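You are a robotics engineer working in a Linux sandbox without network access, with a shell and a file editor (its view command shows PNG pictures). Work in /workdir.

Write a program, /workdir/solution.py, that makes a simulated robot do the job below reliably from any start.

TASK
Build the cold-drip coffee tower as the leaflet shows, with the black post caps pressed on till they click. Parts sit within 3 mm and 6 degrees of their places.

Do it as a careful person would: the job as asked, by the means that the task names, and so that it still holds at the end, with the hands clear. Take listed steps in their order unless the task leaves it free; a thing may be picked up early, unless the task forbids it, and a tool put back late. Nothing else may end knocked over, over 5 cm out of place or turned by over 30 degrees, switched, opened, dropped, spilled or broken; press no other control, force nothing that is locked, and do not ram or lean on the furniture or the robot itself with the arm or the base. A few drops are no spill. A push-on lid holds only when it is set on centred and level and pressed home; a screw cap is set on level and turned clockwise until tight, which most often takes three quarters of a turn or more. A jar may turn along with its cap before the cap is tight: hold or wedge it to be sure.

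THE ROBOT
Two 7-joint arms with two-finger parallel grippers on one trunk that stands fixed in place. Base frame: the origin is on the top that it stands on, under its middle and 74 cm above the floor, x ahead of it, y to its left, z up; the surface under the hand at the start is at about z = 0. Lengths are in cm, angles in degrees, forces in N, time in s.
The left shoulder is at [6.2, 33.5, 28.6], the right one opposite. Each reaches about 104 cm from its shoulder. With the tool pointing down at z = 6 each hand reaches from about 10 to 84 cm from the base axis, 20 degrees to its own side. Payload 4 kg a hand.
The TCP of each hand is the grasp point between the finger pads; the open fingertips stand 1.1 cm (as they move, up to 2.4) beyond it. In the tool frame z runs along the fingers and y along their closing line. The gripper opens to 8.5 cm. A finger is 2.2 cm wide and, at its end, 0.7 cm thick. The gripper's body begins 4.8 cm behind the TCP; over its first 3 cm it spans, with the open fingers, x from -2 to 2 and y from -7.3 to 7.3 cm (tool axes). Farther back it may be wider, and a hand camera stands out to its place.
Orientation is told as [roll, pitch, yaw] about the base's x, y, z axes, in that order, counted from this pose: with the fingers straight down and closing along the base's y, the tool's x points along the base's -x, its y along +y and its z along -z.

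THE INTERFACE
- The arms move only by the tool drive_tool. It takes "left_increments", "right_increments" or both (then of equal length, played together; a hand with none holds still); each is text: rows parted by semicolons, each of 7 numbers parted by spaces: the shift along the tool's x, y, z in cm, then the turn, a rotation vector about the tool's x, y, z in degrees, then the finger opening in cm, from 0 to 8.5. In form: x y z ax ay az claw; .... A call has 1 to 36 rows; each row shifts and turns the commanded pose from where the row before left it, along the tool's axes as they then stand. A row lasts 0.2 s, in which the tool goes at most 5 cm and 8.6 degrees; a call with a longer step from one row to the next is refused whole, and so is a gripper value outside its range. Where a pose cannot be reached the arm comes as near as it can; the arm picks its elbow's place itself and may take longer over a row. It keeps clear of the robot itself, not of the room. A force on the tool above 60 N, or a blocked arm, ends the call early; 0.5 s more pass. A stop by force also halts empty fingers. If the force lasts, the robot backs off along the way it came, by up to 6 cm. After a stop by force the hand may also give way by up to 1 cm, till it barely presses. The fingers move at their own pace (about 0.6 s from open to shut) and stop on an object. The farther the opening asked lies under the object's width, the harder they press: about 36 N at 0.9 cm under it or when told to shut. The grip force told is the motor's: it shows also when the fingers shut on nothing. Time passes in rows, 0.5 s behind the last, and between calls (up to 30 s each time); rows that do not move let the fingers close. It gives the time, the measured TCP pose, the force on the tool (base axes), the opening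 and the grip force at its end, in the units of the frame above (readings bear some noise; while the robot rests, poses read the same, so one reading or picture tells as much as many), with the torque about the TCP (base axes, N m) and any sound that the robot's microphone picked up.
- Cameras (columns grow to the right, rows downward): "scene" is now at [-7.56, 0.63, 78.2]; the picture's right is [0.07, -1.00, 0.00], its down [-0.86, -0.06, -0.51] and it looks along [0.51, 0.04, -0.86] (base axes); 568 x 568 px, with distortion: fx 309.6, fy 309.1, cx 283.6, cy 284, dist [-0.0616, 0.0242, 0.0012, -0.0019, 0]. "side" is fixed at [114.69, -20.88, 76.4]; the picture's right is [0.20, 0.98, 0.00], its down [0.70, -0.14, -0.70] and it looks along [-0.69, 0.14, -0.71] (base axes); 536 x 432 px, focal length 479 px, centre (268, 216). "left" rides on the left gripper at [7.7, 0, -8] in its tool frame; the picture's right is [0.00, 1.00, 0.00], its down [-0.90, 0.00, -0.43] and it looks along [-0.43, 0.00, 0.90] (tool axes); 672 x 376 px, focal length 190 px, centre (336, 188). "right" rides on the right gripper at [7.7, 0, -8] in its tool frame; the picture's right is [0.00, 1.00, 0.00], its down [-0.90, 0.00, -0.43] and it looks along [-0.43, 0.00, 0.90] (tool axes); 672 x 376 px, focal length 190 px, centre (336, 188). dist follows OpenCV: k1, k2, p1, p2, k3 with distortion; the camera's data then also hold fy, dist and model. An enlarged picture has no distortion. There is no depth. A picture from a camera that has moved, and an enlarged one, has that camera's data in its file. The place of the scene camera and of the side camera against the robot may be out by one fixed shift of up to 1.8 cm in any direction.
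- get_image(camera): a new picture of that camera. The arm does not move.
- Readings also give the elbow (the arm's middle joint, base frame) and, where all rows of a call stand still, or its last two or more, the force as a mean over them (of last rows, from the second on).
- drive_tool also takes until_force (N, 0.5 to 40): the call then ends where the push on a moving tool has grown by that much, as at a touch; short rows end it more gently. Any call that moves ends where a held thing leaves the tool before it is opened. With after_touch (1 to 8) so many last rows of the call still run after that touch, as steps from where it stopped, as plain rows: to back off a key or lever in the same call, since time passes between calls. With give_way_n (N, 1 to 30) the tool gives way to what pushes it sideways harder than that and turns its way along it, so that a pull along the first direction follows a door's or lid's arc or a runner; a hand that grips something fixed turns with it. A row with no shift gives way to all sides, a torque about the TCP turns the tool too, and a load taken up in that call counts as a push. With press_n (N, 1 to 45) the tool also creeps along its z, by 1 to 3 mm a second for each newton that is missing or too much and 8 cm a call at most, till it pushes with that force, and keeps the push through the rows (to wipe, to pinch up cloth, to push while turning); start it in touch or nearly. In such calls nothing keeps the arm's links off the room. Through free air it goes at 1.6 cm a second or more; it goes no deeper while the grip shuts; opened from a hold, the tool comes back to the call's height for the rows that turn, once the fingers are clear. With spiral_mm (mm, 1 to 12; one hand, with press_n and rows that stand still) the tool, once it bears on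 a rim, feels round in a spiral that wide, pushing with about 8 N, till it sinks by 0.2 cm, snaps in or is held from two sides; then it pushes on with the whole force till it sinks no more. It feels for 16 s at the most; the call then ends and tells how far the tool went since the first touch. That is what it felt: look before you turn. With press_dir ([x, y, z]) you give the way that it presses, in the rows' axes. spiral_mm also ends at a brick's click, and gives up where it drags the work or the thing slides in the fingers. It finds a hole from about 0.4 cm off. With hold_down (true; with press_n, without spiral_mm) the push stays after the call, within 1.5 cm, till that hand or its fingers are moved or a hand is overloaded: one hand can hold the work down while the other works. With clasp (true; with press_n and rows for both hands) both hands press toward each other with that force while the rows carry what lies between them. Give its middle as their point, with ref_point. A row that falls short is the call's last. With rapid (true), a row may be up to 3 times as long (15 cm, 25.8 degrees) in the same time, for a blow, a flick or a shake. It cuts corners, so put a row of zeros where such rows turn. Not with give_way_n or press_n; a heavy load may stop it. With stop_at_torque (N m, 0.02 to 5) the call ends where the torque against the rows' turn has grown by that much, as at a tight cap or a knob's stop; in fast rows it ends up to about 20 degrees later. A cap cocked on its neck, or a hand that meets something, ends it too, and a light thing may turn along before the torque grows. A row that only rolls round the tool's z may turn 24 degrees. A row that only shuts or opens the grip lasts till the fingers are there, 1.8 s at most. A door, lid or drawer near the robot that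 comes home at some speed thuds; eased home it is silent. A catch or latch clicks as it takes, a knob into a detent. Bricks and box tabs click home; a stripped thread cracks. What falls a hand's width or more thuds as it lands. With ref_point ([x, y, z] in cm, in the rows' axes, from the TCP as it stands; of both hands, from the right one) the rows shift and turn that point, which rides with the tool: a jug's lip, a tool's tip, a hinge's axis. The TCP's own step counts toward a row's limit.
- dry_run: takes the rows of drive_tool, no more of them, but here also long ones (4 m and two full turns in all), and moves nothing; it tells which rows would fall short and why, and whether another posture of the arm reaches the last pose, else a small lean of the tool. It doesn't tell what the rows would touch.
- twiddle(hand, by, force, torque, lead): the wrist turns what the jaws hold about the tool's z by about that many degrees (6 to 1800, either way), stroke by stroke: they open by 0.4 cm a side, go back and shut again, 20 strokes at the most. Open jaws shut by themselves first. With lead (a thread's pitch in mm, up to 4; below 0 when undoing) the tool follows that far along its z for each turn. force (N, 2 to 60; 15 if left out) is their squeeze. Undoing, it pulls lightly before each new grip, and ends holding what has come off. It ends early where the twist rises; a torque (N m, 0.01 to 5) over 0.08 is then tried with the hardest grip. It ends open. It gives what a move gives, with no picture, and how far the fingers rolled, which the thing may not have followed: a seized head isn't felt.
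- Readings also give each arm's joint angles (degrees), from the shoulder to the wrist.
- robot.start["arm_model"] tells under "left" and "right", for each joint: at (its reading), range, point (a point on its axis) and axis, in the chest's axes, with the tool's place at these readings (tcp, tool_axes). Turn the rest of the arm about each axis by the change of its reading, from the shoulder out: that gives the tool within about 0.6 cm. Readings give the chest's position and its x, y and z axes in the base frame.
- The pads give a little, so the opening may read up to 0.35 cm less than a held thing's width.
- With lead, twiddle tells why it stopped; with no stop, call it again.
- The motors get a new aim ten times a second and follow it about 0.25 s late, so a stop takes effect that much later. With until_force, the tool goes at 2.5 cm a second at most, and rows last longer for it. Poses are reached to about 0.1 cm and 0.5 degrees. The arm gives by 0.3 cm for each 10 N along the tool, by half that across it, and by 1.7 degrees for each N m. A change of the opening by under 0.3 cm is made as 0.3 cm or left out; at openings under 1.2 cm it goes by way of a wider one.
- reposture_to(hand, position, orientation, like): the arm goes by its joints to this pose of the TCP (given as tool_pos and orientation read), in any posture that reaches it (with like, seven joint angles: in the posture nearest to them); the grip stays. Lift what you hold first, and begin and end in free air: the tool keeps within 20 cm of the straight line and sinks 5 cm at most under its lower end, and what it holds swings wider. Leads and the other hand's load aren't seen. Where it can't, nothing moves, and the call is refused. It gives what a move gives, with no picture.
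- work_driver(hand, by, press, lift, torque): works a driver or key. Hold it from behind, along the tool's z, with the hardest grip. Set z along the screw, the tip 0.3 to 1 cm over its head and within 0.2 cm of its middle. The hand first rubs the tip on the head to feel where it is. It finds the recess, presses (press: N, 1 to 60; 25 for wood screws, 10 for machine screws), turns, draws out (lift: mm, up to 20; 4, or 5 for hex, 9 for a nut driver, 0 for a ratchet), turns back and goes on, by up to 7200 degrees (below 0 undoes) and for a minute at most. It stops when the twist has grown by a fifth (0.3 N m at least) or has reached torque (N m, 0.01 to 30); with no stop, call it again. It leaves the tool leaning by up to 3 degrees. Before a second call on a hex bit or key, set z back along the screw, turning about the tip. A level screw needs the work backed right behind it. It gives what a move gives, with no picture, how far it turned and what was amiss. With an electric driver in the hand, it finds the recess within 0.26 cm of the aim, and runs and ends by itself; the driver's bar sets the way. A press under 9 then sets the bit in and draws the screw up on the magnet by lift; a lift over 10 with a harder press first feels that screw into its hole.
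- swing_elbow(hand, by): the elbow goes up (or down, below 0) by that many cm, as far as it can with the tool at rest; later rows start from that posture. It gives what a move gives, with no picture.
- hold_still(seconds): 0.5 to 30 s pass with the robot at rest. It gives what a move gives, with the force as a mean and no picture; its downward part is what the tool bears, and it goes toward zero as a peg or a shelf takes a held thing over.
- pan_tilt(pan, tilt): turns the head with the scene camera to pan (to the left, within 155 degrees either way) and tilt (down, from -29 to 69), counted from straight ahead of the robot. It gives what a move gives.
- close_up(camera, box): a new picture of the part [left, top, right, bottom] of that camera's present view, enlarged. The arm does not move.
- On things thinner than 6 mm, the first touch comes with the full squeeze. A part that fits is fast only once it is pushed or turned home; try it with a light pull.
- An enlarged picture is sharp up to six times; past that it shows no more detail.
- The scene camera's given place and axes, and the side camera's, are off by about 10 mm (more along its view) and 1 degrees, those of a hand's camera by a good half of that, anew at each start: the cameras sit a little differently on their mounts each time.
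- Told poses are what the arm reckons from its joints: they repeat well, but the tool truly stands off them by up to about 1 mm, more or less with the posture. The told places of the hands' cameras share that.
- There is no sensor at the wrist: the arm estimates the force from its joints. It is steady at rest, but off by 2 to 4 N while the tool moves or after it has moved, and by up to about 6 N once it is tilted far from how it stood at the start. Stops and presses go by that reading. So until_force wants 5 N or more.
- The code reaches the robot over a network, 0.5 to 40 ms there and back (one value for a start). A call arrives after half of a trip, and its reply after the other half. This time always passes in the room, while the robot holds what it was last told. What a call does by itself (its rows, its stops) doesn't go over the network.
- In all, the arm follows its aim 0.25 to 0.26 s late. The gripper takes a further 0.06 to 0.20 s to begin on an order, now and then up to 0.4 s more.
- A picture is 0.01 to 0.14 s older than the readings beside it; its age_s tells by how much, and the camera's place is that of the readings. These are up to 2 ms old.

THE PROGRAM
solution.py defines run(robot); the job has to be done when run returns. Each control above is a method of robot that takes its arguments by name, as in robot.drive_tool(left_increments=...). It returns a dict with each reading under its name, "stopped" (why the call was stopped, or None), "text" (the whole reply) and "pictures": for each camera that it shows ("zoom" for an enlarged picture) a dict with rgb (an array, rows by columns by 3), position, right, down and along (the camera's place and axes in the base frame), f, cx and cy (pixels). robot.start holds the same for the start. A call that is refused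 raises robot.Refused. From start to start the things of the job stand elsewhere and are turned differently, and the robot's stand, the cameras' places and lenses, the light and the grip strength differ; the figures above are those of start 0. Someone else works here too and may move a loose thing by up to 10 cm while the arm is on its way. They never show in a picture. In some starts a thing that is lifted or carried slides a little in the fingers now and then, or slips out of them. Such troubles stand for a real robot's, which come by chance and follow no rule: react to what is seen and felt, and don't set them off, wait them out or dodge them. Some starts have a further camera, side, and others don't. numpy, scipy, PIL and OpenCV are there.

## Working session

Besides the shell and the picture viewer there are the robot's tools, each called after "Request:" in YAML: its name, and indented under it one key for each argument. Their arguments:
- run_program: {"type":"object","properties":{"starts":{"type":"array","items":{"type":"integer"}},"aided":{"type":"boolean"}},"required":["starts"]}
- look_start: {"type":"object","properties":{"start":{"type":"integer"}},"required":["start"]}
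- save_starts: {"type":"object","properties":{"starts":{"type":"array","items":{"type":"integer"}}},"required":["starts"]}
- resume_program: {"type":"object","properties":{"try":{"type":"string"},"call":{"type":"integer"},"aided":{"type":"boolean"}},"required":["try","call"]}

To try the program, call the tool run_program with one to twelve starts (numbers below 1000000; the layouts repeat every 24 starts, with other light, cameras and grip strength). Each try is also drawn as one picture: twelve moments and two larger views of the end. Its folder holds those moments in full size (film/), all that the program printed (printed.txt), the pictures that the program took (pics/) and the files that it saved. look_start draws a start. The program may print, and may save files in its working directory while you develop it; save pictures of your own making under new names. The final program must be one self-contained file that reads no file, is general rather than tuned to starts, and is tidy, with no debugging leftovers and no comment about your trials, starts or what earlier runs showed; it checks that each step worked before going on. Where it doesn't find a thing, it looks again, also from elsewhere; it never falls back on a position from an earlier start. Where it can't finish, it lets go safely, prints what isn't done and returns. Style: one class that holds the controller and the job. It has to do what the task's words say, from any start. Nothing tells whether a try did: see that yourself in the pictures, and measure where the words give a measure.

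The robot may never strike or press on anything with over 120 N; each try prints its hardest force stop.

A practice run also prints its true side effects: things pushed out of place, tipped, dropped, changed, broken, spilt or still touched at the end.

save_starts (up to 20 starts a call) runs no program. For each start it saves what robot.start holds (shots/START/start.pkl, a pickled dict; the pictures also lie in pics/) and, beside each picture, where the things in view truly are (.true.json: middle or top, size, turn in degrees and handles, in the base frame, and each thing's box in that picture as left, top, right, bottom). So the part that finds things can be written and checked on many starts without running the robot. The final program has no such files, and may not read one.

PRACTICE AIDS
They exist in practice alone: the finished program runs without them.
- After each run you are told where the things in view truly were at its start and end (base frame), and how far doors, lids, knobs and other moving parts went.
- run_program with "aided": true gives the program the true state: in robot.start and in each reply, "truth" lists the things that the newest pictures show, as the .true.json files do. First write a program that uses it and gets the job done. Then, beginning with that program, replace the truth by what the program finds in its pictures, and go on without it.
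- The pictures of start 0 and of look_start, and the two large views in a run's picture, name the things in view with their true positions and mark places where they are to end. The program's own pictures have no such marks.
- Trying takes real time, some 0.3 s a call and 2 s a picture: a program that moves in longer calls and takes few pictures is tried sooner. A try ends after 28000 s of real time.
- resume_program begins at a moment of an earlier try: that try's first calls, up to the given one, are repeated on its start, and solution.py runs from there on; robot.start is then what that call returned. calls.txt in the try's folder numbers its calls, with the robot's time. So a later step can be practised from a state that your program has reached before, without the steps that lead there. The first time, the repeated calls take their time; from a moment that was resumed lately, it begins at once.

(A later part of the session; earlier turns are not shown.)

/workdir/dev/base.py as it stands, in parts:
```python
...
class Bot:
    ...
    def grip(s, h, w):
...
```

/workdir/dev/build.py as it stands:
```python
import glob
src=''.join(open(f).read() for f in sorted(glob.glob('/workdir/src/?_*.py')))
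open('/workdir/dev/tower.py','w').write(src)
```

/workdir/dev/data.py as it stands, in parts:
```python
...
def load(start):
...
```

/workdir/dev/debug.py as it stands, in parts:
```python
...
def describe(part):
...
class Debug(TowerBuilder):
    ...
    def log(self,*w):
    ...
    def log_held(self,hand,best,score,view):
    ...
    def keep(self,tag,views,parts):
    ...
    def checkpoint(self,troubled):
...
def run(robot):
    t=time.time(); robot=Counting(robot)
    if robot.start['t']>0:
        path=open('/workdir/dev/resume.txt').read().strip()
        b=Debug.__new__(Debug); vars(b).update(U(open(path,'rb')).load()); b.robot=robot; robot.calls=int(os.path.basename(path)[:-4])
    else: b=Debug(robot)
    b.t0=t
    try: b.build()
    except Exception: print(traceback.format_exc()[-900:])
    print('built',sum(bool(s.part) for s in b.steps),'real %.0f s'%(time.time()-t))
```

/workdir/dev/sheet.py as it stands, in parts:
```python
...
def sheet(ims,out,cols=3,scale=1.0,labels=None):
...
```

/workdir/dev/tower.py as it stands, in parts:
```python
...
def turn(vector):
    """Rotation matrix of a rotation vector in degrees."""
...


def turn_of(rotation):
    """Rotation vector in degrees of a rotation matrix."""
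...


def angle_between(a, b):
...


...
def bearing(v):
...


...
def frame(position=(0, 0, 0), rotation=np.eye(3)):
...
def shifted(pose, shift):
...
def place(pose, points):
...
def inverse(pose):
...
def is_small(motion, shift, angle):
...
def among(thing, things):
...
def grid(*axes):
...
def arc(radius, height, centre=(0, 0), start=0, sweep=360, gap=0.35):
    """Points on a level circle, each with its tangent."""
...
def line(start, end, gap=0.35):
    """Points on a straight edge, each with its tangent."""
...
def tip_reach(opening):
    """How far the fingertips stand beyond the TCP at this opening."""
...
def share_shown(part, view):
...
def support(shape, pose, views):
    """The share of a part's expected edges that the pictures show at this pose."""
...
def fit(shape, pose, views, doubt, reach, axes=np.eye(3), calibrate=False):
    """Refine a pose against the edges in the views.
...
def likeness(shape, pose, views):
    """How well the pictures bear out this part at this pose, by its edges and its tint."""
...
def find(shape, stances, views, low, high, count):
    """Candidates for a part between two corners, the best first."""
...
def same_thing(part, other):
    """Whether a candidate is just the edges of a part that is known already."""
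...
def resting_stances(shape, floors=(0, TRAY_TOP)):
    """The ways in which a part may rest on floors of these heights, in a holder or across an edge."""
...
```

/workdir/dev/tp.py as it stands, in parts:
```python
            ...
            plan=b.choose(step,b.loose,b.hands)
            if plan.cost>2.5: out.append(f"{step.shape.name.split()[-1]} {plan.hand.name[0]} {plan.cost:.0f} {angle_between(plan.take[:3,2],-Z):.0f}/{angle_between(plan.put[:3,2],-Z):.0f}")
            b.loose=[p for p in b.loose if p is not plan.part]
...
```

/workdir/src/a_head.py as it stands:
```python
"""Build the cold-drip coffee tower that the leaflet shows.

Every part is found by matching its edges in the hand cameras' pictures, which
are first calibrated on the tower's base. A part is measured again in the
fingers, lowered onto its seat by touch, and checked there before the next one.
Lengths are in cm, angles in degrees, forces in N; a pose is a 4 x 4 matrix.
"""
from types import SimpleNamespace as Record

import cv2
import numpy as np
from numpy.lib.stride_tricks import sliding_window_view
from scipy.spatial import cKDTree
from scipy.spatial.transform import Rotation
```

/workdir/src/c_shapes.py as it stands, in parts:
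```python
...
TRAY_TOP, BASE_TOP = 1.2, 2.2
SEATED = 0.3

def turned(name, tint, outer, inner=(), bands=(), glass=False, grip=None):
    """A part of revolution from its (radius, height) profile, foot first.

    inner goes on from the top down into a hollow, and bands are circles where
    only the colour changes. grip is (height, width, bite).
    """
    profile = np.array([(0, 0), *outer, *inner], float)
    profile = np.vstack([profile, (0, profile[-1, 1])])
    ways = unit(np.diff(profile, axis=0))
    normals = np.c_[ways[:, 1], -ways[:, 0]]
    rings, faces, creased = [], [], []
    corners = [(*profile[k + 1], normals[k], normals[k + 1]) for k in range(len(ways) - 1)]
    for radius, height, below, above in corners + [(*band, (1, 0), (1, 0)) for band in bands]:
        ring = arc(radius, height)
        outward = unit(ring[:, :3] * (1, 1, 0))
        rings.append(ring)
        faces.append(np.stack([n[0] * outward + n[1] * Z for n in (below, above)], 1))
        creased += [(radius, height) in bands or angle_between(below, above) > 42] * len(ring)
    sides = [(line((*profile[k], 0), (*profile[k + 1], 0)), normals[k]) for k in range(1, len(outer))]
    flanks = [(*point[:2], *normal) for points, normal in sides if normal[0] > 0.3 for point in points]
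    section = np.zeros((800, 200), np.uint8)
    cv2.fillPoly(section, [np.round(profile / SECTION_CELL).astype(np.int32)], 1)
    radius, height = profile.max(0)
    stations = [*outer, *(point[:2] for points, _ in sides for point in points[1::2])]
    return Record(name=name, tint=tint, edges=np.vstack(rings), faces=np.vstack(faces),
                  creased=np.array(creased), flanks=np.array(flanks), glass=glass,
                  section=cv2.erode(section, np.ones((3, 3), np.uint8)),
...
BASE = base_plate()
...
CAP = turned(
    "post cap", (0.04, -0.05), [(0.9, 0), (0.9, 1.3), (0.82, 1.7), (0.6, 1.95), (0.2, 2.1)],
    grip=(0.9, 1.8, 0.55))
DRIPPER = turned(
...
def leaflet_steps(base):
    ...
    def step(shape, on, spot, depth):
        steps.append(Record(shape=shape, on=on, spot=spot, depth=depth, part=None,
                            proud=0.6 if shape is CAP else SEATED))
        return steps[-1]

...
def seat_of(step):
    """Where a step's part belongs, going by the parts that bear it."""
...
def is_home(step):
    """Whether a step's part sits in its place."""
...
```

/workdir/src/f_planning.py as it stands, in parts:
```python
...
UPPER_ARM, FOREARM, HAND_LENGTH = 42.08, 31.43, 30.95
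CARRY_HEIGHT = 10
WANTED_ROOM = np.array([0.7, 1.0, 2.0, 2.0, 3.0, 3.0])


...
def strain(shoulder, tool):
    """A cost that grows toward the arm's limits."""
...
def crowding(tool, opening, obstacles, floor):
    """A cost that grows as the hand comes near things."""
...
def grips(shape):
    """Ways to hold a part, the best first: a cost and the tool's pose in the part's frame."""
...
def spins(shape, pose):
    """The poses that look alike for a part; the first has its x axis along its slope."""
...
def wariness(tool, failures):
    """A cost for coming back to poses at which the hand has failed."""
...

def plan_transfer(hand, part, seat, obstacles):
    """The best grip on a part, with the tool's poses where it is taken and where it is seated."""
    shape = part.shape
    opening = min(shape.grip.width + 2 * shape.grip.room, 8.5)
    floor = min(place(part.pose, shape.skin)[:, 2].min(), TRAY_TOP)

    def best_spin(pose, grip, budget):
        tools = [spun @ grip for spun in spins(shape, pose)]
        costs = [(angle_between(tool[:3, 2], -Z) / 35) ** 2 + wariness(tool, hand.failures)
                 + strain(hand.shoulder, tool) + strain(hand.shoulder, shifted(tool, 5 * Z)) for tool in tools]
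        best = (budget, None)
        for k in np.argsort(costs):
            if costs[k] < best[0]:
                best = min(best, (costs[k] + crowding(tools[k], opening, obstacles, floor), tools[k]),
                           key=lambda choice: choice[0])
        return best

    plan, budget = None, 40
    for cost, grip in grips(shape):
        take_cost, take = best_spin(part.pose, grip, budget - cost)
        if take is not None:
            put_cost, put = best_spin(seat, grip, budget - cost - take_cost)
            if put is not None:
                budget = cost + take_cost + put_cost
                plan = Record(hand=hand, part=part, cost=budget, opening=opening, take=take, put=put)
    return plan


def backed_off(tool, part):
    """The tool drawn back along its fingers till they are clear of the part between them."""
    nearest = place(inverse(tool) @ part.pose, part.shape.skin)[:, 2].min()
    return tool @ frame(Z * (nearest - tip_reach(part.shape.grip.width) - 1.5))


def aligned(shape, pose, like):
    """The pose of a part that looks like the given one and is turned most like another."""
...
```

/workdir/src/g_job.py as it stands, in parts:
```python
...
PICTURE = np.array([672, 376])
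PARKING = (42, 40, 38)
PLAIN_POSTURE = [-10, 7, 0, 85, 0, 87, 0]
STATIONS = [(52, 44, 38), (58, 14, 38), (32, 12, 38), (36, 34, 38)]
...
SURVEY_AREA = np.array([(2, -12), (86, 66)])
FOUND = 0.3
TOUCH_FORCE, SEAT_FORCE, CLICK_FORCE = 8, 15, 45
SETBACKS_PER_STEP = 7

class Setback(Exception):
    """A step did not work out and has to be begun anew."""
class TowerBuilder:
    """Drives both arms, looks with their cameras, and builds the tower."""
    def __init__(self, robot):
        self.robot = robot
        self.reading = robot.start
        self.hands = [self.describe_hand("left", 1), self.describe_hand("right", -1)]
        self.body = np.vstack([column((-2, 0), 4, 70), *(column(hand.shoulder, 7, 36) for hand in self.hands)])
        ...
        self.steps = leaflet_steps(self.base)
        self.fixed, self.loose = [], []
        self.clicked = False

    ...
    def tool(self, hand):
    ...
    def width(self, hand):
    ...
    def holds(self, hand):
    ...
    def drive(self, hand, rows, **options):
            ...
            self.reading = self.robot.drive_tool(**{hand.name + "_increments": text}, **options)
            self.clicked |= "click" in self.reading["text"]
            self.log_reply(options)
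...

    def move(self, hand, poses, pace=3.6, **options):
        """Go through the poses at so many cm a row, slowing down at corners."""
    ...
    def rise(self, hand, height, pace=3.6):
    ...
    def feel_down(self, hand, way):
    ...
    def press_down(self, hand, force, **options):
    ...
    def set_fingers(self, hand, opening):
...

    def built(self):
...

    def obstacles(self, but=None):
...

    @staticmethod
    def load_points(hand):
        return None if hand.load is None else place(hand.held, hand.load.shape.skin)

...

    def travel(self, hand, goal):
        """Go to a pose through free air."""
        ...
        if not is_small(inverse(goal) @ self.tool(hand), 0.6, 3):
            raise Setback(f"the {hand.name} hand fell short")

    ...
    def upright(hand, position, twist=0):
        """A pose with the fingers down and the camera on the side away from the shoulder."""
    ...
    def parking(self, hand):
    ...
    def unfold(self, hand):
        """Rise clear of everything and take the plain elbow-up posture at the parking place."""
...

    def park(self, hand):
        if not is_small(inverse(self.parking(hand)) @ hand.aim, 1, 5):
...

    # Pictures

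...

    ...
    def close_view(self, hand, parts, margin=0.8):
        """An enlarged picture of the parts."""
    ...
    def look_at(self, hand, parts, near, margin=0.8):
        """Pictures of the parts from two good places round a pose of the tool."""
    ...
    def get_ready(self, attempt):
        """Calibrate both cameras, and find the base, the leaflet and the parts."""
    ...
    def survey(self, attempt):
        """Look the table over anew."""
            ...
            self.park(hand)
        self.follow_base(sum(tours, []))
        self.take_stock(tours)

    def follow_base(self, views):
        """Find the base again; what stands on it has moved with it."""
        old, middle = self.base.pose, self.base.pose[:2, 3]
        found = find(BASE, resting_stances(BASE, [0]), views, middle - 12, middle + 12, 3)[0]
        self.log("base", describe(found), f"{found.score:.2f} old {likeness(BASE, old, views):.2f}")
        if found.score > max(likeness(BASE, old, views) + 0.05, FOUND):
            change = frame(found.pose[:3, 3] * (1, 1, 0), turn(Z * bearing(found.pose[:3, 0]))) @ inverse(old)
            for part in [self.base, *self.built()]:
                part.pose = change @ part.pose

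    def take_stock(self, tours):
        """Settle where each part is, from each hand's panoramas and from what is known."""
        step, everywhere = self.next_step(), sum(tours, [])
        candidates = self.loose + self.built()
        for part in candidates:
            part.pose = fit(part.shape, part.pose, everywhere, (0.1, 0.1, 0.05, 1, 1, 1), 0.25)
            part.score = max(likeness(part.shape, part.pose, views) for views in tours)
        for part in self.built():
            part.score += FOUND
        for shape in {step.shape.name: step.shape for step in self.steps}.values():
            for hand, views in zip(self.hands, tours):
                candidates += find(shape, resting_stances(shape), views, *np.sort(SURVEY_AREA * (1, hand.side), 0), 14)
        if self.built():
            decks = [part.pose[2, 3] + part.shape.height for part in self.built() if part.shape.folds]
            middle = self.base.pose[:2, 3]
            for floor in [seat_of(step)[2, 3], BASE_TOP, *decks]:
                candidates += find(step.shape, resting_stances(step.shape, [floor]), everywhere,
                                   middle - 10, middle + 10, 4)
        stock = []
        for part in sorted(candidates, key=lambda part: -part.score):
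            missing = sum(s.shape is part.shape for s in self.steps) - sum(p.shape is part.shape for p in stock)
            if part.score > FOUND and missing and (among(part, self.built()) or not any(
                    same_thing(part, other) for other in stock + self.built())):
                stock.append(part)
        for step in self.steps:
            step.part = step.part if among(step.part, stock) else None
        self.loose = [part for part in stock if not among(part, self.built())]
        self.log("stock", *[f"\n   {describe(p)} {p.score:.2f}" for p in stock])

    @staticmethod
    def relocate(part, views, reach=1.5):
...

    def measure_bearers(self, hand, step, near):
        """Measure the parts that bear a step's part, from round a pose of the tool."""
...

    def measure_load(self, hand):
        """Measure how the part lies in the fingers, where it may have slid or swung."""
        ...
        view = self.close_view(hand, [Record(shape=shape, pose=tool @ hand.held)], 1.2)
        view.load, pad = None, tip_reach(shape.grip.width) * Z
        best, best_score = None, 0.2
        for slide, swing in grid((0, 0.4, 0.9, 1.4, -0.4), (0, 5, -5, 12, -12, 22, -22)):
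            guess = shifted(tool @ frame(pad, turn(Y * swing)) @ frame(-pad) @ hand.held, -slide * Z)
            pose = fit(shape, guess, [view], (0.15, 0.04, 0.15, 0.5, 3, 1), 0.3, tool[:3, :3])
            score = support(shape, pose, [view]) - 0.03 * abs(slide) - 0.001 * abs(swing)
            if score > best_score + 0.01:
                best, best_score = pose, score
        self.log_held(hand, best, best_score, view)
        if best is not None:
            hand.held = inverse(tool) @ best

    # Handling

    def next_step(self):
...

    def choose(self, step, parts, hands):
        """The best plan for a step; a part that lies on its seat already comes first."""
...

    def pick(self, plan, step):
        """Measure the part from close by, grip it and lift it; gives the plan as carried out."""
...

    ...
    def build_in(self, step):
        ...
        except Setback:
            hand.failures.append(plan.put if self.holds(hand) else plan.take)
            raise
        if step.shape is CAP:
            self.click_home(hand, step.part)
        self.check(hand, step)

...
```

View /workdir/pics/m1.png

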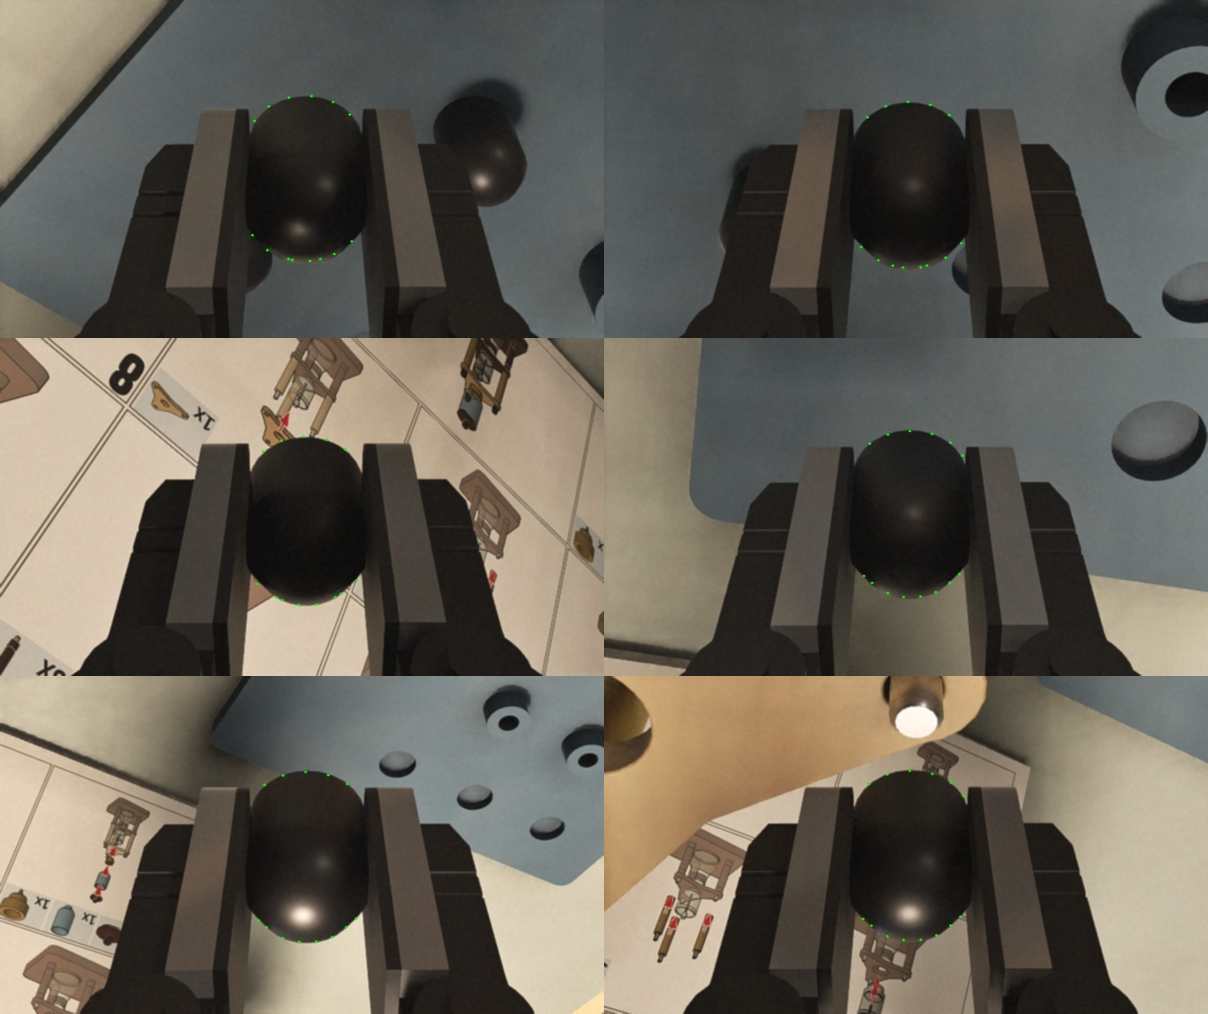

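```bash
cd /workdir; python3 - <<'EOF'
def sub(f,a,b,n=1):
    s=open(f).read(); assert s.count(a)>=1,(f,a); open(f,'w').write(s.replace(a,b,n))
def between(f,a,b,new):
    s=open(f).read(); i=s.index(a); j=s.index(b,i); open(f,'w').write(s[:i]+new+s[j:])
g='src/g_job.py'
sub(g,'''self.clicked |= "click" in self.reading["text"]''','''self.clicked |= any(word in str(self.reading.get("heard")) for word in ("snap", "click"))''')
sub(g,'''            raise Setback(f"the {hand.name} hand fell short")''','''            self.log("short", goal[:3, 3].round(1), turn_of(inverse(goal)[:3, :3] @ self.tool(hand)[:3, :3]).round(1), self.reading["text"][:900])
            raise Setback(f"the {hand.name} hand fell short")''')
between(g,'    def follow_base','    @staticmethod\n    def relocate','''    def follow_base(self, views):
        """Find the base again; what stands on it has moved with it."""
        def agreement(change):
            return np.mean([support(part.shape, change @ part.pose, views) for part in tower])

        tower, middle = [self.base, *self.built()], self.base.pose[:2, 3]
        found = find(BASE, resting_stances(BASE, [0]), views, middle - 12, middle + 12, 3)[0].pose
        changes = [frame(found[:3, 3] * (1, 1, 0), turn(Z * (bearing(found[:3, 0]) + quarter)))
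                   @ inverse(self.base.pose) for quarter in (0, 90, 180, 270)]
        change = max(changes, key=agreement)
        self.log("base", found[:3, 3].round(2), f"{agreement(change):.2f} old {agreement(np.eye(4)):.2f}")
        if agreement(change) > agreement(np.eye(4)) + 0.06:
            for part in tower:
                part.pose = change @ part.pose

    def take_stock(self, tours):
        """Find the parts that are still to be built in, from each hand's panoramas."""
        wanted = [step.shape for step in self.steps if not step.part]
        candidates, everywhere = list(self.loose), sum(tours, [])
        for part in candidates:
            part.pose = fit(part.shape, part.pose, everywhere, (0.1, 0.1, 0.05, 1, 1, 1), 0.25)
            part.score = max(likeness(part.shape, part.pose, views) for views in tours)
        for shape in {shape.name: shape for shape in wanted}.values():
            for hand, views in zip(self.hands, tours):
                low, high = np.sort(SURVEY_AREA * (1, hand.side), 0)
                candidates += find(shape, resting_stances(shape), views, low, high, 14)
        decks = [part.pose[2, 3] + part.shape.height for part in self.built() if part.shape.folds]
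        for floor in [seat_of(self.next_step())[2, 3], BASE_TOP, *decks]:
            middle = self.base.pose[:2, 3]
            candidates += find(wanted[0], resting_stances(wanted[0], [floor]), everywhere, middle - 10, middle + 10, 4)
        for part in candidates:
            part.score *= 0.7 ** sum(ghost.shape is part.shape and same_thing(part, ghost) for ghost in self.ghosts)
        self.loose = []
        for part in sorted(candidates, key=lambda part: -part.score):
            missing = sum(shape is part.shape for shape in wanted) - sum(p.shape is part.shape for p in self.loose)
            if part.score > FOUND and missing and not any(same_thing(part, p) for p in self.built() + self.loose):
                self.loose.append(part)
        self.log("stock", *[f"\\n   {describe(p)} {p.score:.2f}" for p in self.loose])

''')
sub(g,'self.fixed, self.loose = [], []','self.fixed, self.loose, self.ghosts = [], [], []')
between(g,'        view.load, pad = None','    # Handling','''        view.load, pad = None, tip_reach(shape.grip.width) * Z
        best = fit(shape, tool @ hand.held, [view], (0.05, 0.04, 0.1, 0.3, 0.5, 0.5), 0.3, tool[:3, :3])
        best_score = max(support(shape, best, [view]), 0.2) + 0.06
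        for slide, swing in grid((0, 0.4, 0.9, 1.4, -0.4), (0, 5, -5, 12, -12, 22, -22)):
            guess = shifted(tool @ frame(pad, turn(Y * swing)) @ frame(-pad) @ hand.held, -slide * Z)
            pose = fit(shape, guess, [view], (0.08, 0.04, 0.3, 0.3, 2, 1), 0.3, tool[:3, :3])
            score = support(shape, pose, [view]) - 0.02 * abs(slide) - 0.02 * abs(swing) / shape.height
            if score > best_score:
                best, best_score = pose, score
        self.log_held(hand, best, support(shape, best, [view]), view)
        hand.held = inverse(tool) @ best

''')
sub(g,'''            hand.failures.append(plan.put if self.holds(hand) else plan.take)
''','''            hand.failures.append(plan.put if self.holds(hand) else plan.take)
            if among(plan.part, self.loose):
                self.ghosts.append(Record(shape=step.shape, pose=plan.part.pose))
''')
sub('src/c_shapes.py','bands=(), glass=False, grip=None):','bands=(), glass=False, grip=None, gap=0.35):')
sub('src/c_shapes.py','ring = arc(radius, height)','ring = arc(radius, height, gap=gap)')
sub('src/c_shapes.py','line((*profile[k], 0), (*profile[k + 1], 0))','line((*profile[k], 0), (*profile[k + 1], 0), gap)')
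sub('src/c_shapes.py','grip=(0.9, 1.8, 0.55))','grip=(0.9, 1.8, 0.55), gap=0.17)')
sub('dev/debug.py','b.robot=robot; robot.calls','b.robot=robot; b.ghosts=getattr(b,"ghosts",[]); robot.calls')
EOF
echo /workdir/runs/013_start3/state/403.pkl > dev/resume.txt; cd dev; python3 -c "import debug"; sed -n 400,404p ../runs/013_start3/calls.txt
```

```text
400 545.5 s drive_tool
401 545.5 s close_up
402 547.1 s drive_tool
403 547.1 s close_up
404 553.5 s drive_tool
```

Request:
resume_program:
  try: "013_start3"
  call: 403
  aided: true

```text
start 3: the program ran to its end; ended at 979 s after 538 calls; force stops 0; side effects: none; picture: runs/014_start3/film.png
truly, at the start (base frame, cm): coffee tower base middle [43.7, -1.7, 1.3], turned 84.0 degrees; walnut post middle [45.1, -45.7, 7.8], turned 92.0 degrees; brass post middle [38.5, -43.3, 6.6], turned 92.0 degrees; walnut post middle [44.9, -40.2, 7.8], turned 92.0 degrees; brass post middle [38.3, -37.8, 6.6], turned 92.0 degrees; walnut post middle [44.7, -34.7, 7.8], turned 92.0 degrees; brass post middle [38.1, -32.3, 6.6], turned 92.0 degrees; walnut shelf middle [57.3, -40.2, 2.5], turned 92.0 degrees; maple shelf middle [54.2, -29.9, 2.5], turned 152.0 degrees; coffee carafe middle [52.5, 14.5, 5.2], turned 0.0 degrees; brewing cup middle [48.0, 25.7, 5.0], turned 89.0 degrees; steel filter middle [39.0, 28.0, 4.8], turned 144.0 degrees; brass dripper middle [37.3, 15.1, 3.2], turned -179.0 degrees; water funnel middle [51.1, 41.5, 4.4], turned -95.0 degrees; funnel lid middle [61.5, 17.8, 2.8], turned 77.0 degrees; post cap middle [45.0, -28.7, 2.3], turned 2.0 degrees
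truly, at the end (base frame, cm): coffee tower base middle [43.7, -1.7, 1.3], turned 84.0 degrees; walnut post middle [37.2, -1.0, 7.5], turned -173.0 degrees; brass post middle [46.5, -7.8, 18.7], turned 143.0 degrees; walnut post middle [46.4, -7.8, 7.5], turned -156.0 degrees; brass post middle [47.7, 3.6, 18.7], turned -158.0 degrees; walnut post middle [47.7, 3.6, 7.5], turned 146.0 degrees; brass post middle [37.2, -1.0, 18.7], turned 130.0 degrees; walnut shelf middle [42.1, -1.5, 12.2], turned 84.0 degrees; maple shelf middle [44.5, -3.2, 23.2], turned -157.0 degrees; coffee carafe middle [43.8, -1.7, 6.2], turned -30.0 degrees; brewing cup middle [43.8, -1.8, 14.9], turned 51.0 degrees; steel filter middle [43.9, -1.9, 16.7], turned 111.0 degrees; brass dripper middle [43.8, -1.8, 23.3], turned 134.0 degrees; water funnel middle [43.8, -1.8, 28.4], turned -157.0 degrees; funnel lid middle [61.5, 17.8, 2.8], turned 77.0 degrees; post cap middle [37.2, -1.0, 24.8], turned 25.0 degrees
Setback at the water funnel: the water funnel does not sit in its place
Setback at the water funnel: the water funnel has gone from its place
Setback at the water funnel: the water funnel has gone from its place
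Setback at the water funnel: the water funnel has gone from its place
Setback at the water funnel: no water funnel is in sight and reach
Setback at the water funnel: no water funnel is in sight and reach
Setback at the water funnel: the left hand fell short
Setback at the water funnel: no water funnel is in sight and reach
Not built in: water funnel, funnel lid
built 15 real 689 s
```

```bash
cd /workdir; cut -c1-420 runs/014_start3/log.txt | grep -v "confirm\|miss" | head -120
```

```text
@call 403 troubled False real 0
post cap, right hand, t 547.1
   post cap [ 44.8  -23.67   2.33] tilt 1.3 0.71 cost 0.3 lean 1/0
   grip 1.75 42.9 [-1.1, -1.2, -0.1]
   held 0.53 w 1.75 foot [-0.02 -0.04  0.04] turn [ 0.  -0.1  0. ]
   bearer maple shelf [43.77 -1.65 23.25] tilt 0.1 0.77 moved [-0.    0.01 -0.02]
   held 0.57 w 1.75 foot [ 0.   -0.04  0.06] turn [-0. -0. -0.]
   held 0.63 w 1.75 foot [-0.01  0.02 -0.02] turn [-0. -0. -0.]
   touch at 0.10 [-0.3, -0.2, 2.9]
   SOUND heard: snap ['heard']
   pressed to -0.02 [-2.0, -0.5, 15.2]
   crown at 0.01
   check 0.77 [-0.01  0.05  0.05] tilt 0.7
@call 435 troubled False real 83
post cap, right hand, t 590.7
   post cap [ 45.   -28.7    2.32] tilt 0.8 0.69 cost 0.4 lean 1/0
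   grip 1.75 42.5 [-0.8, 0.4, 1.1]
   held 0.60 w 1.75 foot [-0.   -0.04  0.1 ] turn [ 0.  -0.1  0. ]
   bearer maple shelf [43.76 -1.62 23.29] tilt 0.3 0.67 moved [-0.01  0.03  0.03]
   held 0.64 w 1.75 foot [-0.01  0.01  0.01] turn [-0. -0. -0.]
   held 0.63 w 1.75 foot [-0.02 -0.03  0.02] turn [ 0.  -0.1  0. ]
   SOUND heard: snap ['heard']
   touch at -0.06 [-1.8, -0.2, -0.3]
   pressed to -0.08 [-1.7, -1.3, 14.5]
   crown at 0.02
   check 0.79 [-0.06  0.    0.01] tilt 0.6
@call 469 troubled False real 166
post cap, right hand, t 634.4
   post cap [ 39.38 -26.4    2.24] tilt 2.3 0.75 cost 0.6 lean 2/0
   grip 1.75 43.0 [-2.8, 0.4, 0.7]
   held 0.60 w 1.75 foot [ 0.03 -0.02  0.07] turn [ 0.  0. -0.]
   bearer maple shelf [43.76 -1.64 23.26] tilt 0.4 0.65 moved [-0.   -0.01 -0.03]
   held 0.60 w 1.75 foot [ 0.   -0.04 -0.03] turn [ 0.  0. -0.]
   held 0.63 w 1.75 foot [ 0.   -0.01 -0.02] turn [-0.  0.  0.]
   touch at 0.14 [-2.7, 1.3, 2.4]
   SOUND heard: snap ['heard']
   pressed to -0.02 [-2.3, -0.1, 13.5]
   crown at -0.00
   check 0.75 [0.03 0.02 0.05] tilt 0.3
@call 501 troubled False real 235
brass dripper, left hand, t 674.6
   brass dripper [37.28 15.2   3.15] tilt 0.3 0.80 cost 0.2 lean 0/0
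   grip 3.99 42.2 [-1.4, 1.0, 0.2]
   held 0.78 w 3.99 foot [ 0.06 -0.08  0.08] turn [-0.1 -0.1 -0. ]
   bearer maple shelf [43.81 -1.61 23.28] tilt 0.5 0.58 moved [0.05 0.03 0.03]
   held 0.71 w 3.99 foot [-0.03  0.02 -0.06] turn [ 0.1  0.4 -0. ]
   held 0.71 w 3.99 foot [-0.01 -0.02 -0.01] turn [-0.   0.1  0. ]
   touch at -0.03 [-1.3, 1.8, 2.9]
   pressed to -0.03 [-3.9, 3.7, 14.1]
   check 0.80 [ 0.02 -0.03 -0.04] tilt 0.0
@call 532 troubled False real 295
water funnel, left hand, t 714.6
   water funnel [51.14 41.61  4.38] tilt 0.1 0.74 cost 0.0 lean 0/0
   grip 5.85 42.4 [-1.7, 0.4, 2.2]
   held 0.82 w 5.85 foot [-0.03 -0.09 -0.16] turn [ 0.1 -0.1  0. ]
   bearer brass dripper [43.81 -1.64 23.29] tilt 0.1 0.77 moved [-0.01 -0.01  0.01]
   held 0.81 w 5.85 foot [-0.07  0.   -0.03] turn [0.1 0.  0. ]
   held 0.81 w 5.85 foot [-0.04 -0.02  0.02] turn [0.1 0.  0. ]
   touch at 0.00 [-1.6, 2.0, 7.7]
   pressed to -0.01 [-2.5, 3.6, 15.6]
   check 0.23 [ 0.02 -0.1  -0.01] tilt 0.5
SETBACK the water funnel does not sit in its place 755.1
@call 563 troubled True real 361
base [43.7  -1.65 -0.03] 0.31 old 0.30
stock 
   funnel lid [61.52 17.92  2.84] tilt 0.3 0.68 
   water funnel [43.76 -1.78 28.39] tilt 0.3 0.61
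@call 623 troubled False real 404
water funnel, right hand, t 780.2
SETBACK the water funnel has gone from its place 795.5
@call 627 troubled True real 416
base [43.71 -1.66 -0.03] 0.29 old 0.27
stock 
   funnel lid [61.54 17.9   2.8 ] tilt 0.3 0.65 
   water funnel [43.75 -1.76 28.36] tilt 0.2 0.59
@call 687 troubled False real 464
water funnel, left hand, t 822.5
SETBACK the water funnel has gone from its place 837.7
@call 691 troubled True real 476
base [43.71 -1.64 -0.01] 0.29 old 0.29
stock 
   funnel lid [61.54 17.9   2.8 ] tilt 0.4 0.67 
   water funnel [43.79 -1.73 28.39] tilt 0.2 0.40
@call 751 troubled False real 526
water funnel, right hand, t 865.2
SETBACK the water funnel has gone from its place 880.6
@call 755 troubled True real 538
base [43.71 -1.64 -0.03] 0.33 old 0.31
stock 
   funnel lid [61.52 17.91  2.83] tilt 0.7 0.68
@call 815 troubled False real 585
SETBACK no water funnel is in sight and reach 906.8
@call 815 troubled True real 585
base [43.74 -1.67 -0.01] 0.26 old 0.27
stock 
   funnel lid [61.53 17.93  2.84] tilt 0.5 0.63
@call 873 troubled False real 636
SETBACK no water funnel is in sight and reach 940.2
@call 873 troubled True real 636
short [58.7 12.3 38. ] [ 0.2  0.2 -2. ] t: 955.0
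left_tool_pos: [58.83, 14.46, 37.92]
left_orientation: [-0.2, 0.2, 125.5]
left_contact_force: [-1.3, 2.3, -0.2]
left_moment: [-0.39, -0.22, 0.04]
left_width: 8.51
left_grasp_force: 0.1
left_joint angles: [175.6, -54.3, 85.7, 43.1, 66.6, 117.6, 8.5]
left_elbow: [39.8, 34.51, 53.7]
left hand out of reach, approached as far as the arm can: row 10 (row 10: joint 1, 6 at its end (1 is at the shoulder); short by 2.3 cm and 2.0 degrees)
right_tool_pos: [41.96, -40.06, 38.06]
right_orientation: [0.2, -0.4, 168.8]
right_contact_force: [-1.7, 0.9, 0.8]
right_moment: [0.04, -0.06, 0.22]
right_width: 8.51
right_grasp_force: 0.0
right_joint angles: [30.5, 8.8, 50.1, 86.1, -6.5, 88.6, 8.3]
right_elbow: [12.4, -30.1, 70.1]
left joints allow a turn about the tool's z of: [160.0, -180.0]
chest position: [0.01, 0.0, 28.58]
chest axes: [[1.0, 0.0, 0.0], [0.0, 1.0, 0.0], [0.0, 0.0, 1.0]]
```

```bash
cd /workdir; python3 - <<'EOF'
import sys,glob,cv2
sys.path.insert(0,'/workdir/dev')
from sheet import sheet
fs=sorted(glob.glob('/workdir/runs/014_start3/dbg/*'))
fs=[f for f in fs if 'check_water' in f or 'check_brassdr' in f or 'seat_brassdr' in f]
print([f.split('/')[-1] for f in fs])
sheet([cv2.imread(f)[...,::-1] for f in fs],'/workdir/pics/m1.png',2,0.8)
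EOF
```

```text
['164_check_brassdripper.jpg', '165_check_brassdripper.jpg', '171_seat_brassdripper.jpg', '172_seat_brassdripper.jpg', '175_check_waterfunnel.jpg', '176_check_waterfunnel.jpg']
```

View /workdir/pics/m1.png

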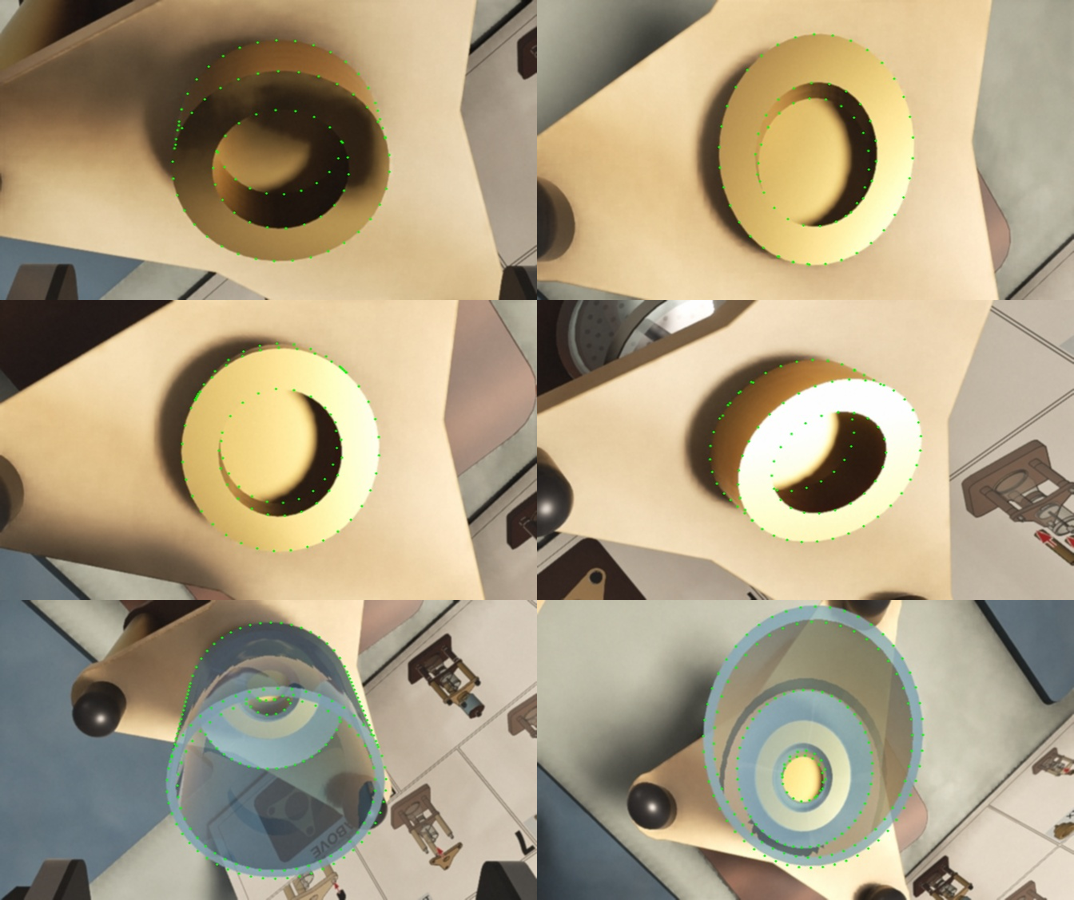

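```bash
cd /workdir; python3 - <<'EOF'
def sub(f,a,b,n=1):
    s=open(f).read(); assert s.count(a)>=1,(f,a); open(f,'w').write(s.replace(a,b,n))
def between(f,a,b,new):
    s=open(f).read(); i=s.index(a); j=s.index(b,i); open(f,'w').write(s[:i]+new+s[j:])
g='src/g_job.py'; f='src/f_planning.py'
between(f,'def plan_transfer','def backed_off','''def open_width(shape):
    return min(shape.grip.width + 2 * shape.grip.room, 8.5)


def best_hold(hand, shape, pose, grip, obstacles, budget=COST_LIMIT):
    """The cheapest pose of the tool that has this grip on a part at a pose: its cost and the pose, or None."""
    floor = min(place(pose, shape.skin)[:, 2].min(), TRAY_TOP)
    tools = [spun @ grip for spun in spins(shape, pose)]
    costs = [(angle_between(tool[:3, 2], -Z) / 35) ** 2 + wariness(tool, hand.failures)
             + strain(hand.shoulder, tool) + strain(hand.shoulder, shifted(tool, 5 * Z)) for tool in tools]
    best = None
    for k in np.argsort(costs):
        if costs[k] < budget:
            cost = costs[k] + crowding(tools[k], open_width(shape), obstacles, floor)
            if cost < budget:
                budget, best = cost, tools[k]
    return budget, best


def plan_transfer(hand, part, seat, obstacles):
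    """The best way to take a part so that it can be seated from the same grip, or None."""
    plan, budget = None, COST_LIMIT
    for cost, grip in grips(part.shape):
        take_cost, take = best_hold(hand, part.shape, part.pose, grip, obstacles, budget - cost)
        if take is not None:
            put_cost, put = best_hold(hand, part.shape, seat, grip, obstacles, budget - cost - take_cost)
            if put is not None:
                budget = cost + take_cost + put_cost
                plan = Record(hand=hand, part=part, cost=budget, take=take)
    return plan


''')
sub(f,'CARRY_HEIGHT = 10\n','CARRY_HEIGHT = 10\nCOST_LIMIT = 40\n')
sub(g,'PARKING = (42, 40, 38)\nPLAIN_POSTURE = [-10, 7, 0, 85, 0, 87, 0]','PARKING = (44, 44, 38)\nPLAIN_POSTURE = [0, 10, 0, 85, 0, 87, 0]')
between(g,'    def park(self','    # Pictures','''    def twist_of_arm(self, hand):
        """The largest angle among the joints that turn the arm about its own length."""
        return np.abs(self.reading[hand.name + "_joint angles"][:6:2]).max()

    def is_parked(self, hand):
        return is_small(inverse(self.parking(hand)) @ hand.aim, 1, 5)

    def park(self, hand):
        try:
            if not self.is_parked(hand):
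                self.travel(hand, self.parking(hand))
        except Setback:
            self.unfold(hand)
        if self.twist_of_arm(hand) > 45:
            self.unfold(hand)

''')
between(g,'    @staticmethod\n    def relocate','    def measure_bearers','''    @staticmethod
    def relocate(part, views, reach):
        """Measure a part anew near where it was; True if it is there."""
        middle = place(part.pose, part.shape.middle)[:2]
        poses = [fit(part.shape, part.pose, views, (0.3, 0.3, 0.3, 3, 3, 3), 0.35)]
        poses += [p.pose for p in find(part.shape, part.pose[None], views, middle - reach, middle + reach, 2)]
        scores = [support(part.shape, pose, views) for pose in poses]
        part.score = max(scores)
        if part.score > FOUND_CLOSE:
            part.pose = poses[int(np.argmax(scores))]
        return part.score > FOUND_CLOSE

    def confirm(self, hand, part):
        """A last look that the part still lies where it was measured."""
        view = self.close_view(hand, [part])
        pose = fit(part.shape, part.pose, [view], (0.05, 0.05, 0.05, 0.5, 0.5, 0.5), 0.15)
        self.log(f"   confirm {support(part.shape, pose, [view]):.2f}", (pose - part.pose)[:3, 3].round(2))
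        self.keep("confirm", [view], [part])
        if support(part.shape, pose, [view]) < FOUND and share_shown(part, view) > 0.25:
            raise Setback(f"the {part.shape.name} has been moved")

''')
sub(g,'FOUND = 0.3\n','FOUND, FOUND_CLOSE = 0.3, 0.4\n')
sub(g,'''        self.follow_base(sum(tours, []))
        self.take_stock(tours)
''','''        self.follow_base(sum(tours, []))
        if not any(hand.load for hand in self.hands):
            self.take_stock(tours)
''')
s=open(g).read(); i=s.index('    def pick(self')
open(g,'w').write(s[:i]+'''    def pick(self, step):
        """Choose a part and a hand for the step, and lift the part; gives the hand."""
        plan = self.choose(step, self.loose, self.hands)
        hand, part = plan.hand, plan.part
        self.log(f"{step.shape.name}, {hand.name} hand, t {self.reading['t']}", self.reading[hand.name + "_joint angles"])
        for other in self.hands:
            if other is not hand or self.twist_of_arm(hand) > 110:
                self.park(other)
        hand.opening = open_width(part.shape)
        try:
            views = self.look_at(hand, [part], plan.take @ frame(-8 * Z), 1.5)
            self.keep("near", views, [part])
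            if not self.relocate(part, views, 1.5):
                raise Setback(f"the {part.shape.name} has gone from its place")
            plan = self.choose(step, [part], [hand])
            self.log("  ", describe(part), f"{part.score:.2f} cost {plan.cost:.1f} lean {angle_between(plan.take[:3, 2], -Z):.0f}")
            self.grip(hand, part, plan.take)
        except Setback:
            hand.failures.append(plan.take)
            self.ghosts.append(Record(shape=part.shape, pose=part.pose))
            raise
        self.loose = [other for other in self.loose if other is not part]
        hand.load, hand.held = part, inverse(plan.take) @ part.pose
        self.rise(hand, 2.5, 0.8)
        self.rise(hand, max(2.5, step.depth - 1))
        self.measure_load(hand)
        return hand

    def grip(self, hand, part, take):
        self.travel(hand, backed_off(take, part))
        self.confirm(hand, part)
        try:
            if not self.move(hand, [take], 0.5, until_force=TOUCH_FORCE):
                raise Setback(f"the fingers met something at the {part.shape.name}")
            self.confirm(hand, part)
            self.set_fingers(hand, 0)
            self.log("   grip", self.width(hand), self.reading[hand.name + "_grasp_force"], self.reading[hand.name + "_contact_force"])
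            if abs(self.width(hand) - part.shape.grip.width) > 0.6:
                raise Setback(f"the fingers did not close on the {part.shape.name}")
        except Setback:
            self.let_go(hand, part)
            raise

    def let_go(self, hand, part):
        self.set_fingers(hand, open_width(part.shape))
        hand.load = None
        self.move(hand, [backed_off(hand.aim, part)], 1.2)

    def height_over(self, hand, step):
        return (self.tool(hand) @ hand.held - seat_of(step))[2, 3]

    def line_up(self, hand, step, like):
        """Bring the part to just above the mouth of its seat, the tool turned most like a given pose."""
        def above(height):
            seat = aligned(step.shape, seat_of(step), like @ hand.held)
            return shifted(seat, (step.depth + height) * Z) @ inverse(hand.held)

        self.measure_bearers(hand, step, above(3))
        self.measure_load(hand)
        self.travel(hand, above(2.5))
        self.measure_load(hand)
        self.move(hand, [above(0.4)], 0.8)
        for _ in range(3):
            miss = ((above(0.4) - self.tool(hand)) @ hand.held)[:3, 3] * (1, 1, 0)
            if np.linalg.norm(miss) < 0.06:
                break
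            self.move(hand, [shifted(hand.aim, 0.8 * miss)])

    def lower(self, hand, step):
        """Lower the part by touch and press it in; True if it went home."""
        self.clicked = False
        self.feel_down(hand, self.height_over(hand, step) + 0.5)
        self.log(f"   touch at {self.height_over(hand, step):.2f}", self.reading[hand.name + "_contact_force"], f"lean {angle_between(hand.aim[:3, 2], -Z):.0f}")
        if not self.holds(hand):
            raise Setback(f"the {step.shape.name} slipped from the fingers")
        self.press_down(hand, SEAT_FORCE)
        self.log(f"   pressed to {self.height_over(hand, step):.2f}", self.reading[hand.name + "_contact_force"])
        if self.height_over(hand, step) > SEATED:
            self.measure_load(hand)
        if self.height_over(hand, step) > SEATED:
            self.press_down(hand, SEAT_FORCE, spiral_mm=4)
            self.log(f"   spiral to {self.height_over(hand, step):.2f}", self.reading["text"][-300:])
        return self.height_over(hand, step) <= SEATED

    def put(self, hand, step):
        part = hand.load
        like = best_hold(hand, part.shape, seat_of(step), inverse(hand.held), self.obstacles())[1]
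        if like is None:
            raise Setback(f"the {part.shape.name} cannot be seated from this grip")
        try:
            for _ in range(2):
                self.line_up(hand, step, like)
                if self.lower(hand, step):
                    part.pose, step.part = self.tool(hand) @ hand.held, part
                    return self.let_go(hand, part)
                self.rise(hand, step.depth + 3 - self.height_over(hand, step), 0.8)
            raise Setback(f"the {part.shape.name} does not go into its seat")
        except Setback:
            hand.failures.append(like)
            raise

    def check(self, hand, step):
        """Look that the part sits in its place."""
        part = step.part
        views = self.look_at(hand, [part], hand.aim @ frame(-3 * Z))
        seen = self.relocate(part, views, 0.8)
        self.log("   check", f"{part.score:.2f}", (part.pose - seat_of(step))[:3, 3].round(2), f"tilt {angle_between(part.pose[:3, 2], Z):.1f}")
        self.keep("check", views, [part])
        if seen and not is_home(step):
            self.measure_bearers(hand, step, hand.aim)
        if not seen or not is_home(step):
            raise Setback(f"the {part.shape.name} does not sit in its place")

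    def click_home(self, hand, cap):
        """Press on a cap's crown with the shut fingertips, harder and harder, till it clicks."""
        self.set_fingers(hand, 0)
        above = self.upright(hand, place(cap.pose, Z * (CAP.height + tip_reach(0) + 1.2)))
        self.travel(hand, above)
        self.feel_down(hand, 2)
        self.log(f"   crown at {self.tool(hand)[2, 3] - above[2, 3] + 1.2:.2f}")
        for force in CLICK_FORCES:
            if not self.clicked:
                self.press_down(hand, force)
                self.log(f"   {force} N: {self.tool(hand)[2, 3] - above[2, 3] + 1.2:.2f}", self.clicked, self.reading[hand.name + "_contact_force"])
        if not self.clicked:
            self.rise(hand, -LAST_SHOVE, 0.15)
            self.log("   shove", self.clicked, self.reading[hand.name + "_contact_force"])
        self.move(hand, [above], 0.8)
        self.set_fingers(hand, open_width(CAP))
        if not self.clicked:
            raise Setback("the post cap does not click")

    def build_in(self, step):
        hand = next((hand for hand in self.hands if hand.load), None) or self.pick(step)
        self.put(hand, step)
        try:
            self.check(hand, step)
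            if step.shape is CAP and not self.clicked:
                self.click_home(hand, step.part)
                self.check(hand, step)
        except Setback:
            self.loose.append(step.part)
            step.part = None
            raise

    # Setbacks and the whole job

    def withdraw(self):
        """Take both hands out of the way, with what they still hold."""
        for hand in self.hands:
            if not self.holds(hand):
                hand.load = None
            if not self.is_parked(hand):
                self.rise(hand, 4, 1.2)
            self.park(hand)
            if not hand.load:
                hand.opening = 8.5

    def put_back(self, hand):
        """Set the hand's load down where it was taken from."""
        self.measure_load(hand)
        self.travel(hand, shifted(hand.load.pose, 4 * Z) @ inverse(hand.held))
        self.feel_down(hand, 4.5)
        part, part.pose = hand.load, self.tool(hand) @ hand.held
        self.loose.append(part)
        self.let_go(hand, part)
        self.park(hand)

    def build(self):
        setbacks, troubled = Counter(), False
        while (step := self.next_step()) and setbacks[id(step)] <= SETBACKS_PER_STEP:
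            attempt = setbacks[id(step)]
            try:
                self.checkpoint(troubled)
                if not self.fixed:
                    self.get_ready(attempt)
                elif troubled:
                    self.withdraw()
                    for hand in self.hands:
                        if hand.load and attempt % 3 == 0:
                            self.put_back(hand)
                    self.survey(attempt - 1)
                else:
                    self.build_in(step)
                troubled = False
            except (Setback, self.robot.Refused) as setback:
                print(f"Setback at the {step.shape.name}: {setback}")
                self.log("SETBACK", setback, self.reading["t"])
                setbacks[id(step)] += 1
                troubled = True
        self.finish()

    def finish(self):
        try:
            self.withdraw()
            for hand in self.hands:
                if hand.load:
                    self.put_back(hand)
        except (Setback, self.robot.Refused) as setback:
            print(f"The hands are not clear: {setback}")
        missing = [step.shape.name for step in self.steps if not step.part]
        print("Not built in: " + ", ".join(missing) if missing else "The tower is built.")


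def run(robot):
    TowerBuilder(robot).build()
''')
sub(g,'TOUCH_FORCE, SEAT_FORCE, CLICK_FORCE = 8, 15, 45\n','TOUCH_FORCE, SEAT_FORCE, CLICK_FORCES = 8, 15, (25, 35, 45, 45)\nLAST_SHOVE = 1.6\n')
sub('src/a_head.py','from types import','from collections import Counter\nfrom types import')
sub('src/c_shapes.py','depth=depth, part=None,\n                            proud=0.6 if shape is CAP else SEATED))','depth=depth, part=None))')
EOF
cd dev; python3 -c "import debug"; python3 --version; sed -i 's/ {angle_between(plan.take\[:3,2\],-Z):.0f}\/{angle_between(plan.put\[:3,2\],-Z):.0f}/ {angle_between(plan.take[:3,2],-Z):.0f}/' tp.py; python3 tp.py 0
```

```text
Python 3.13.15
0 0 shelf r 4 5
```

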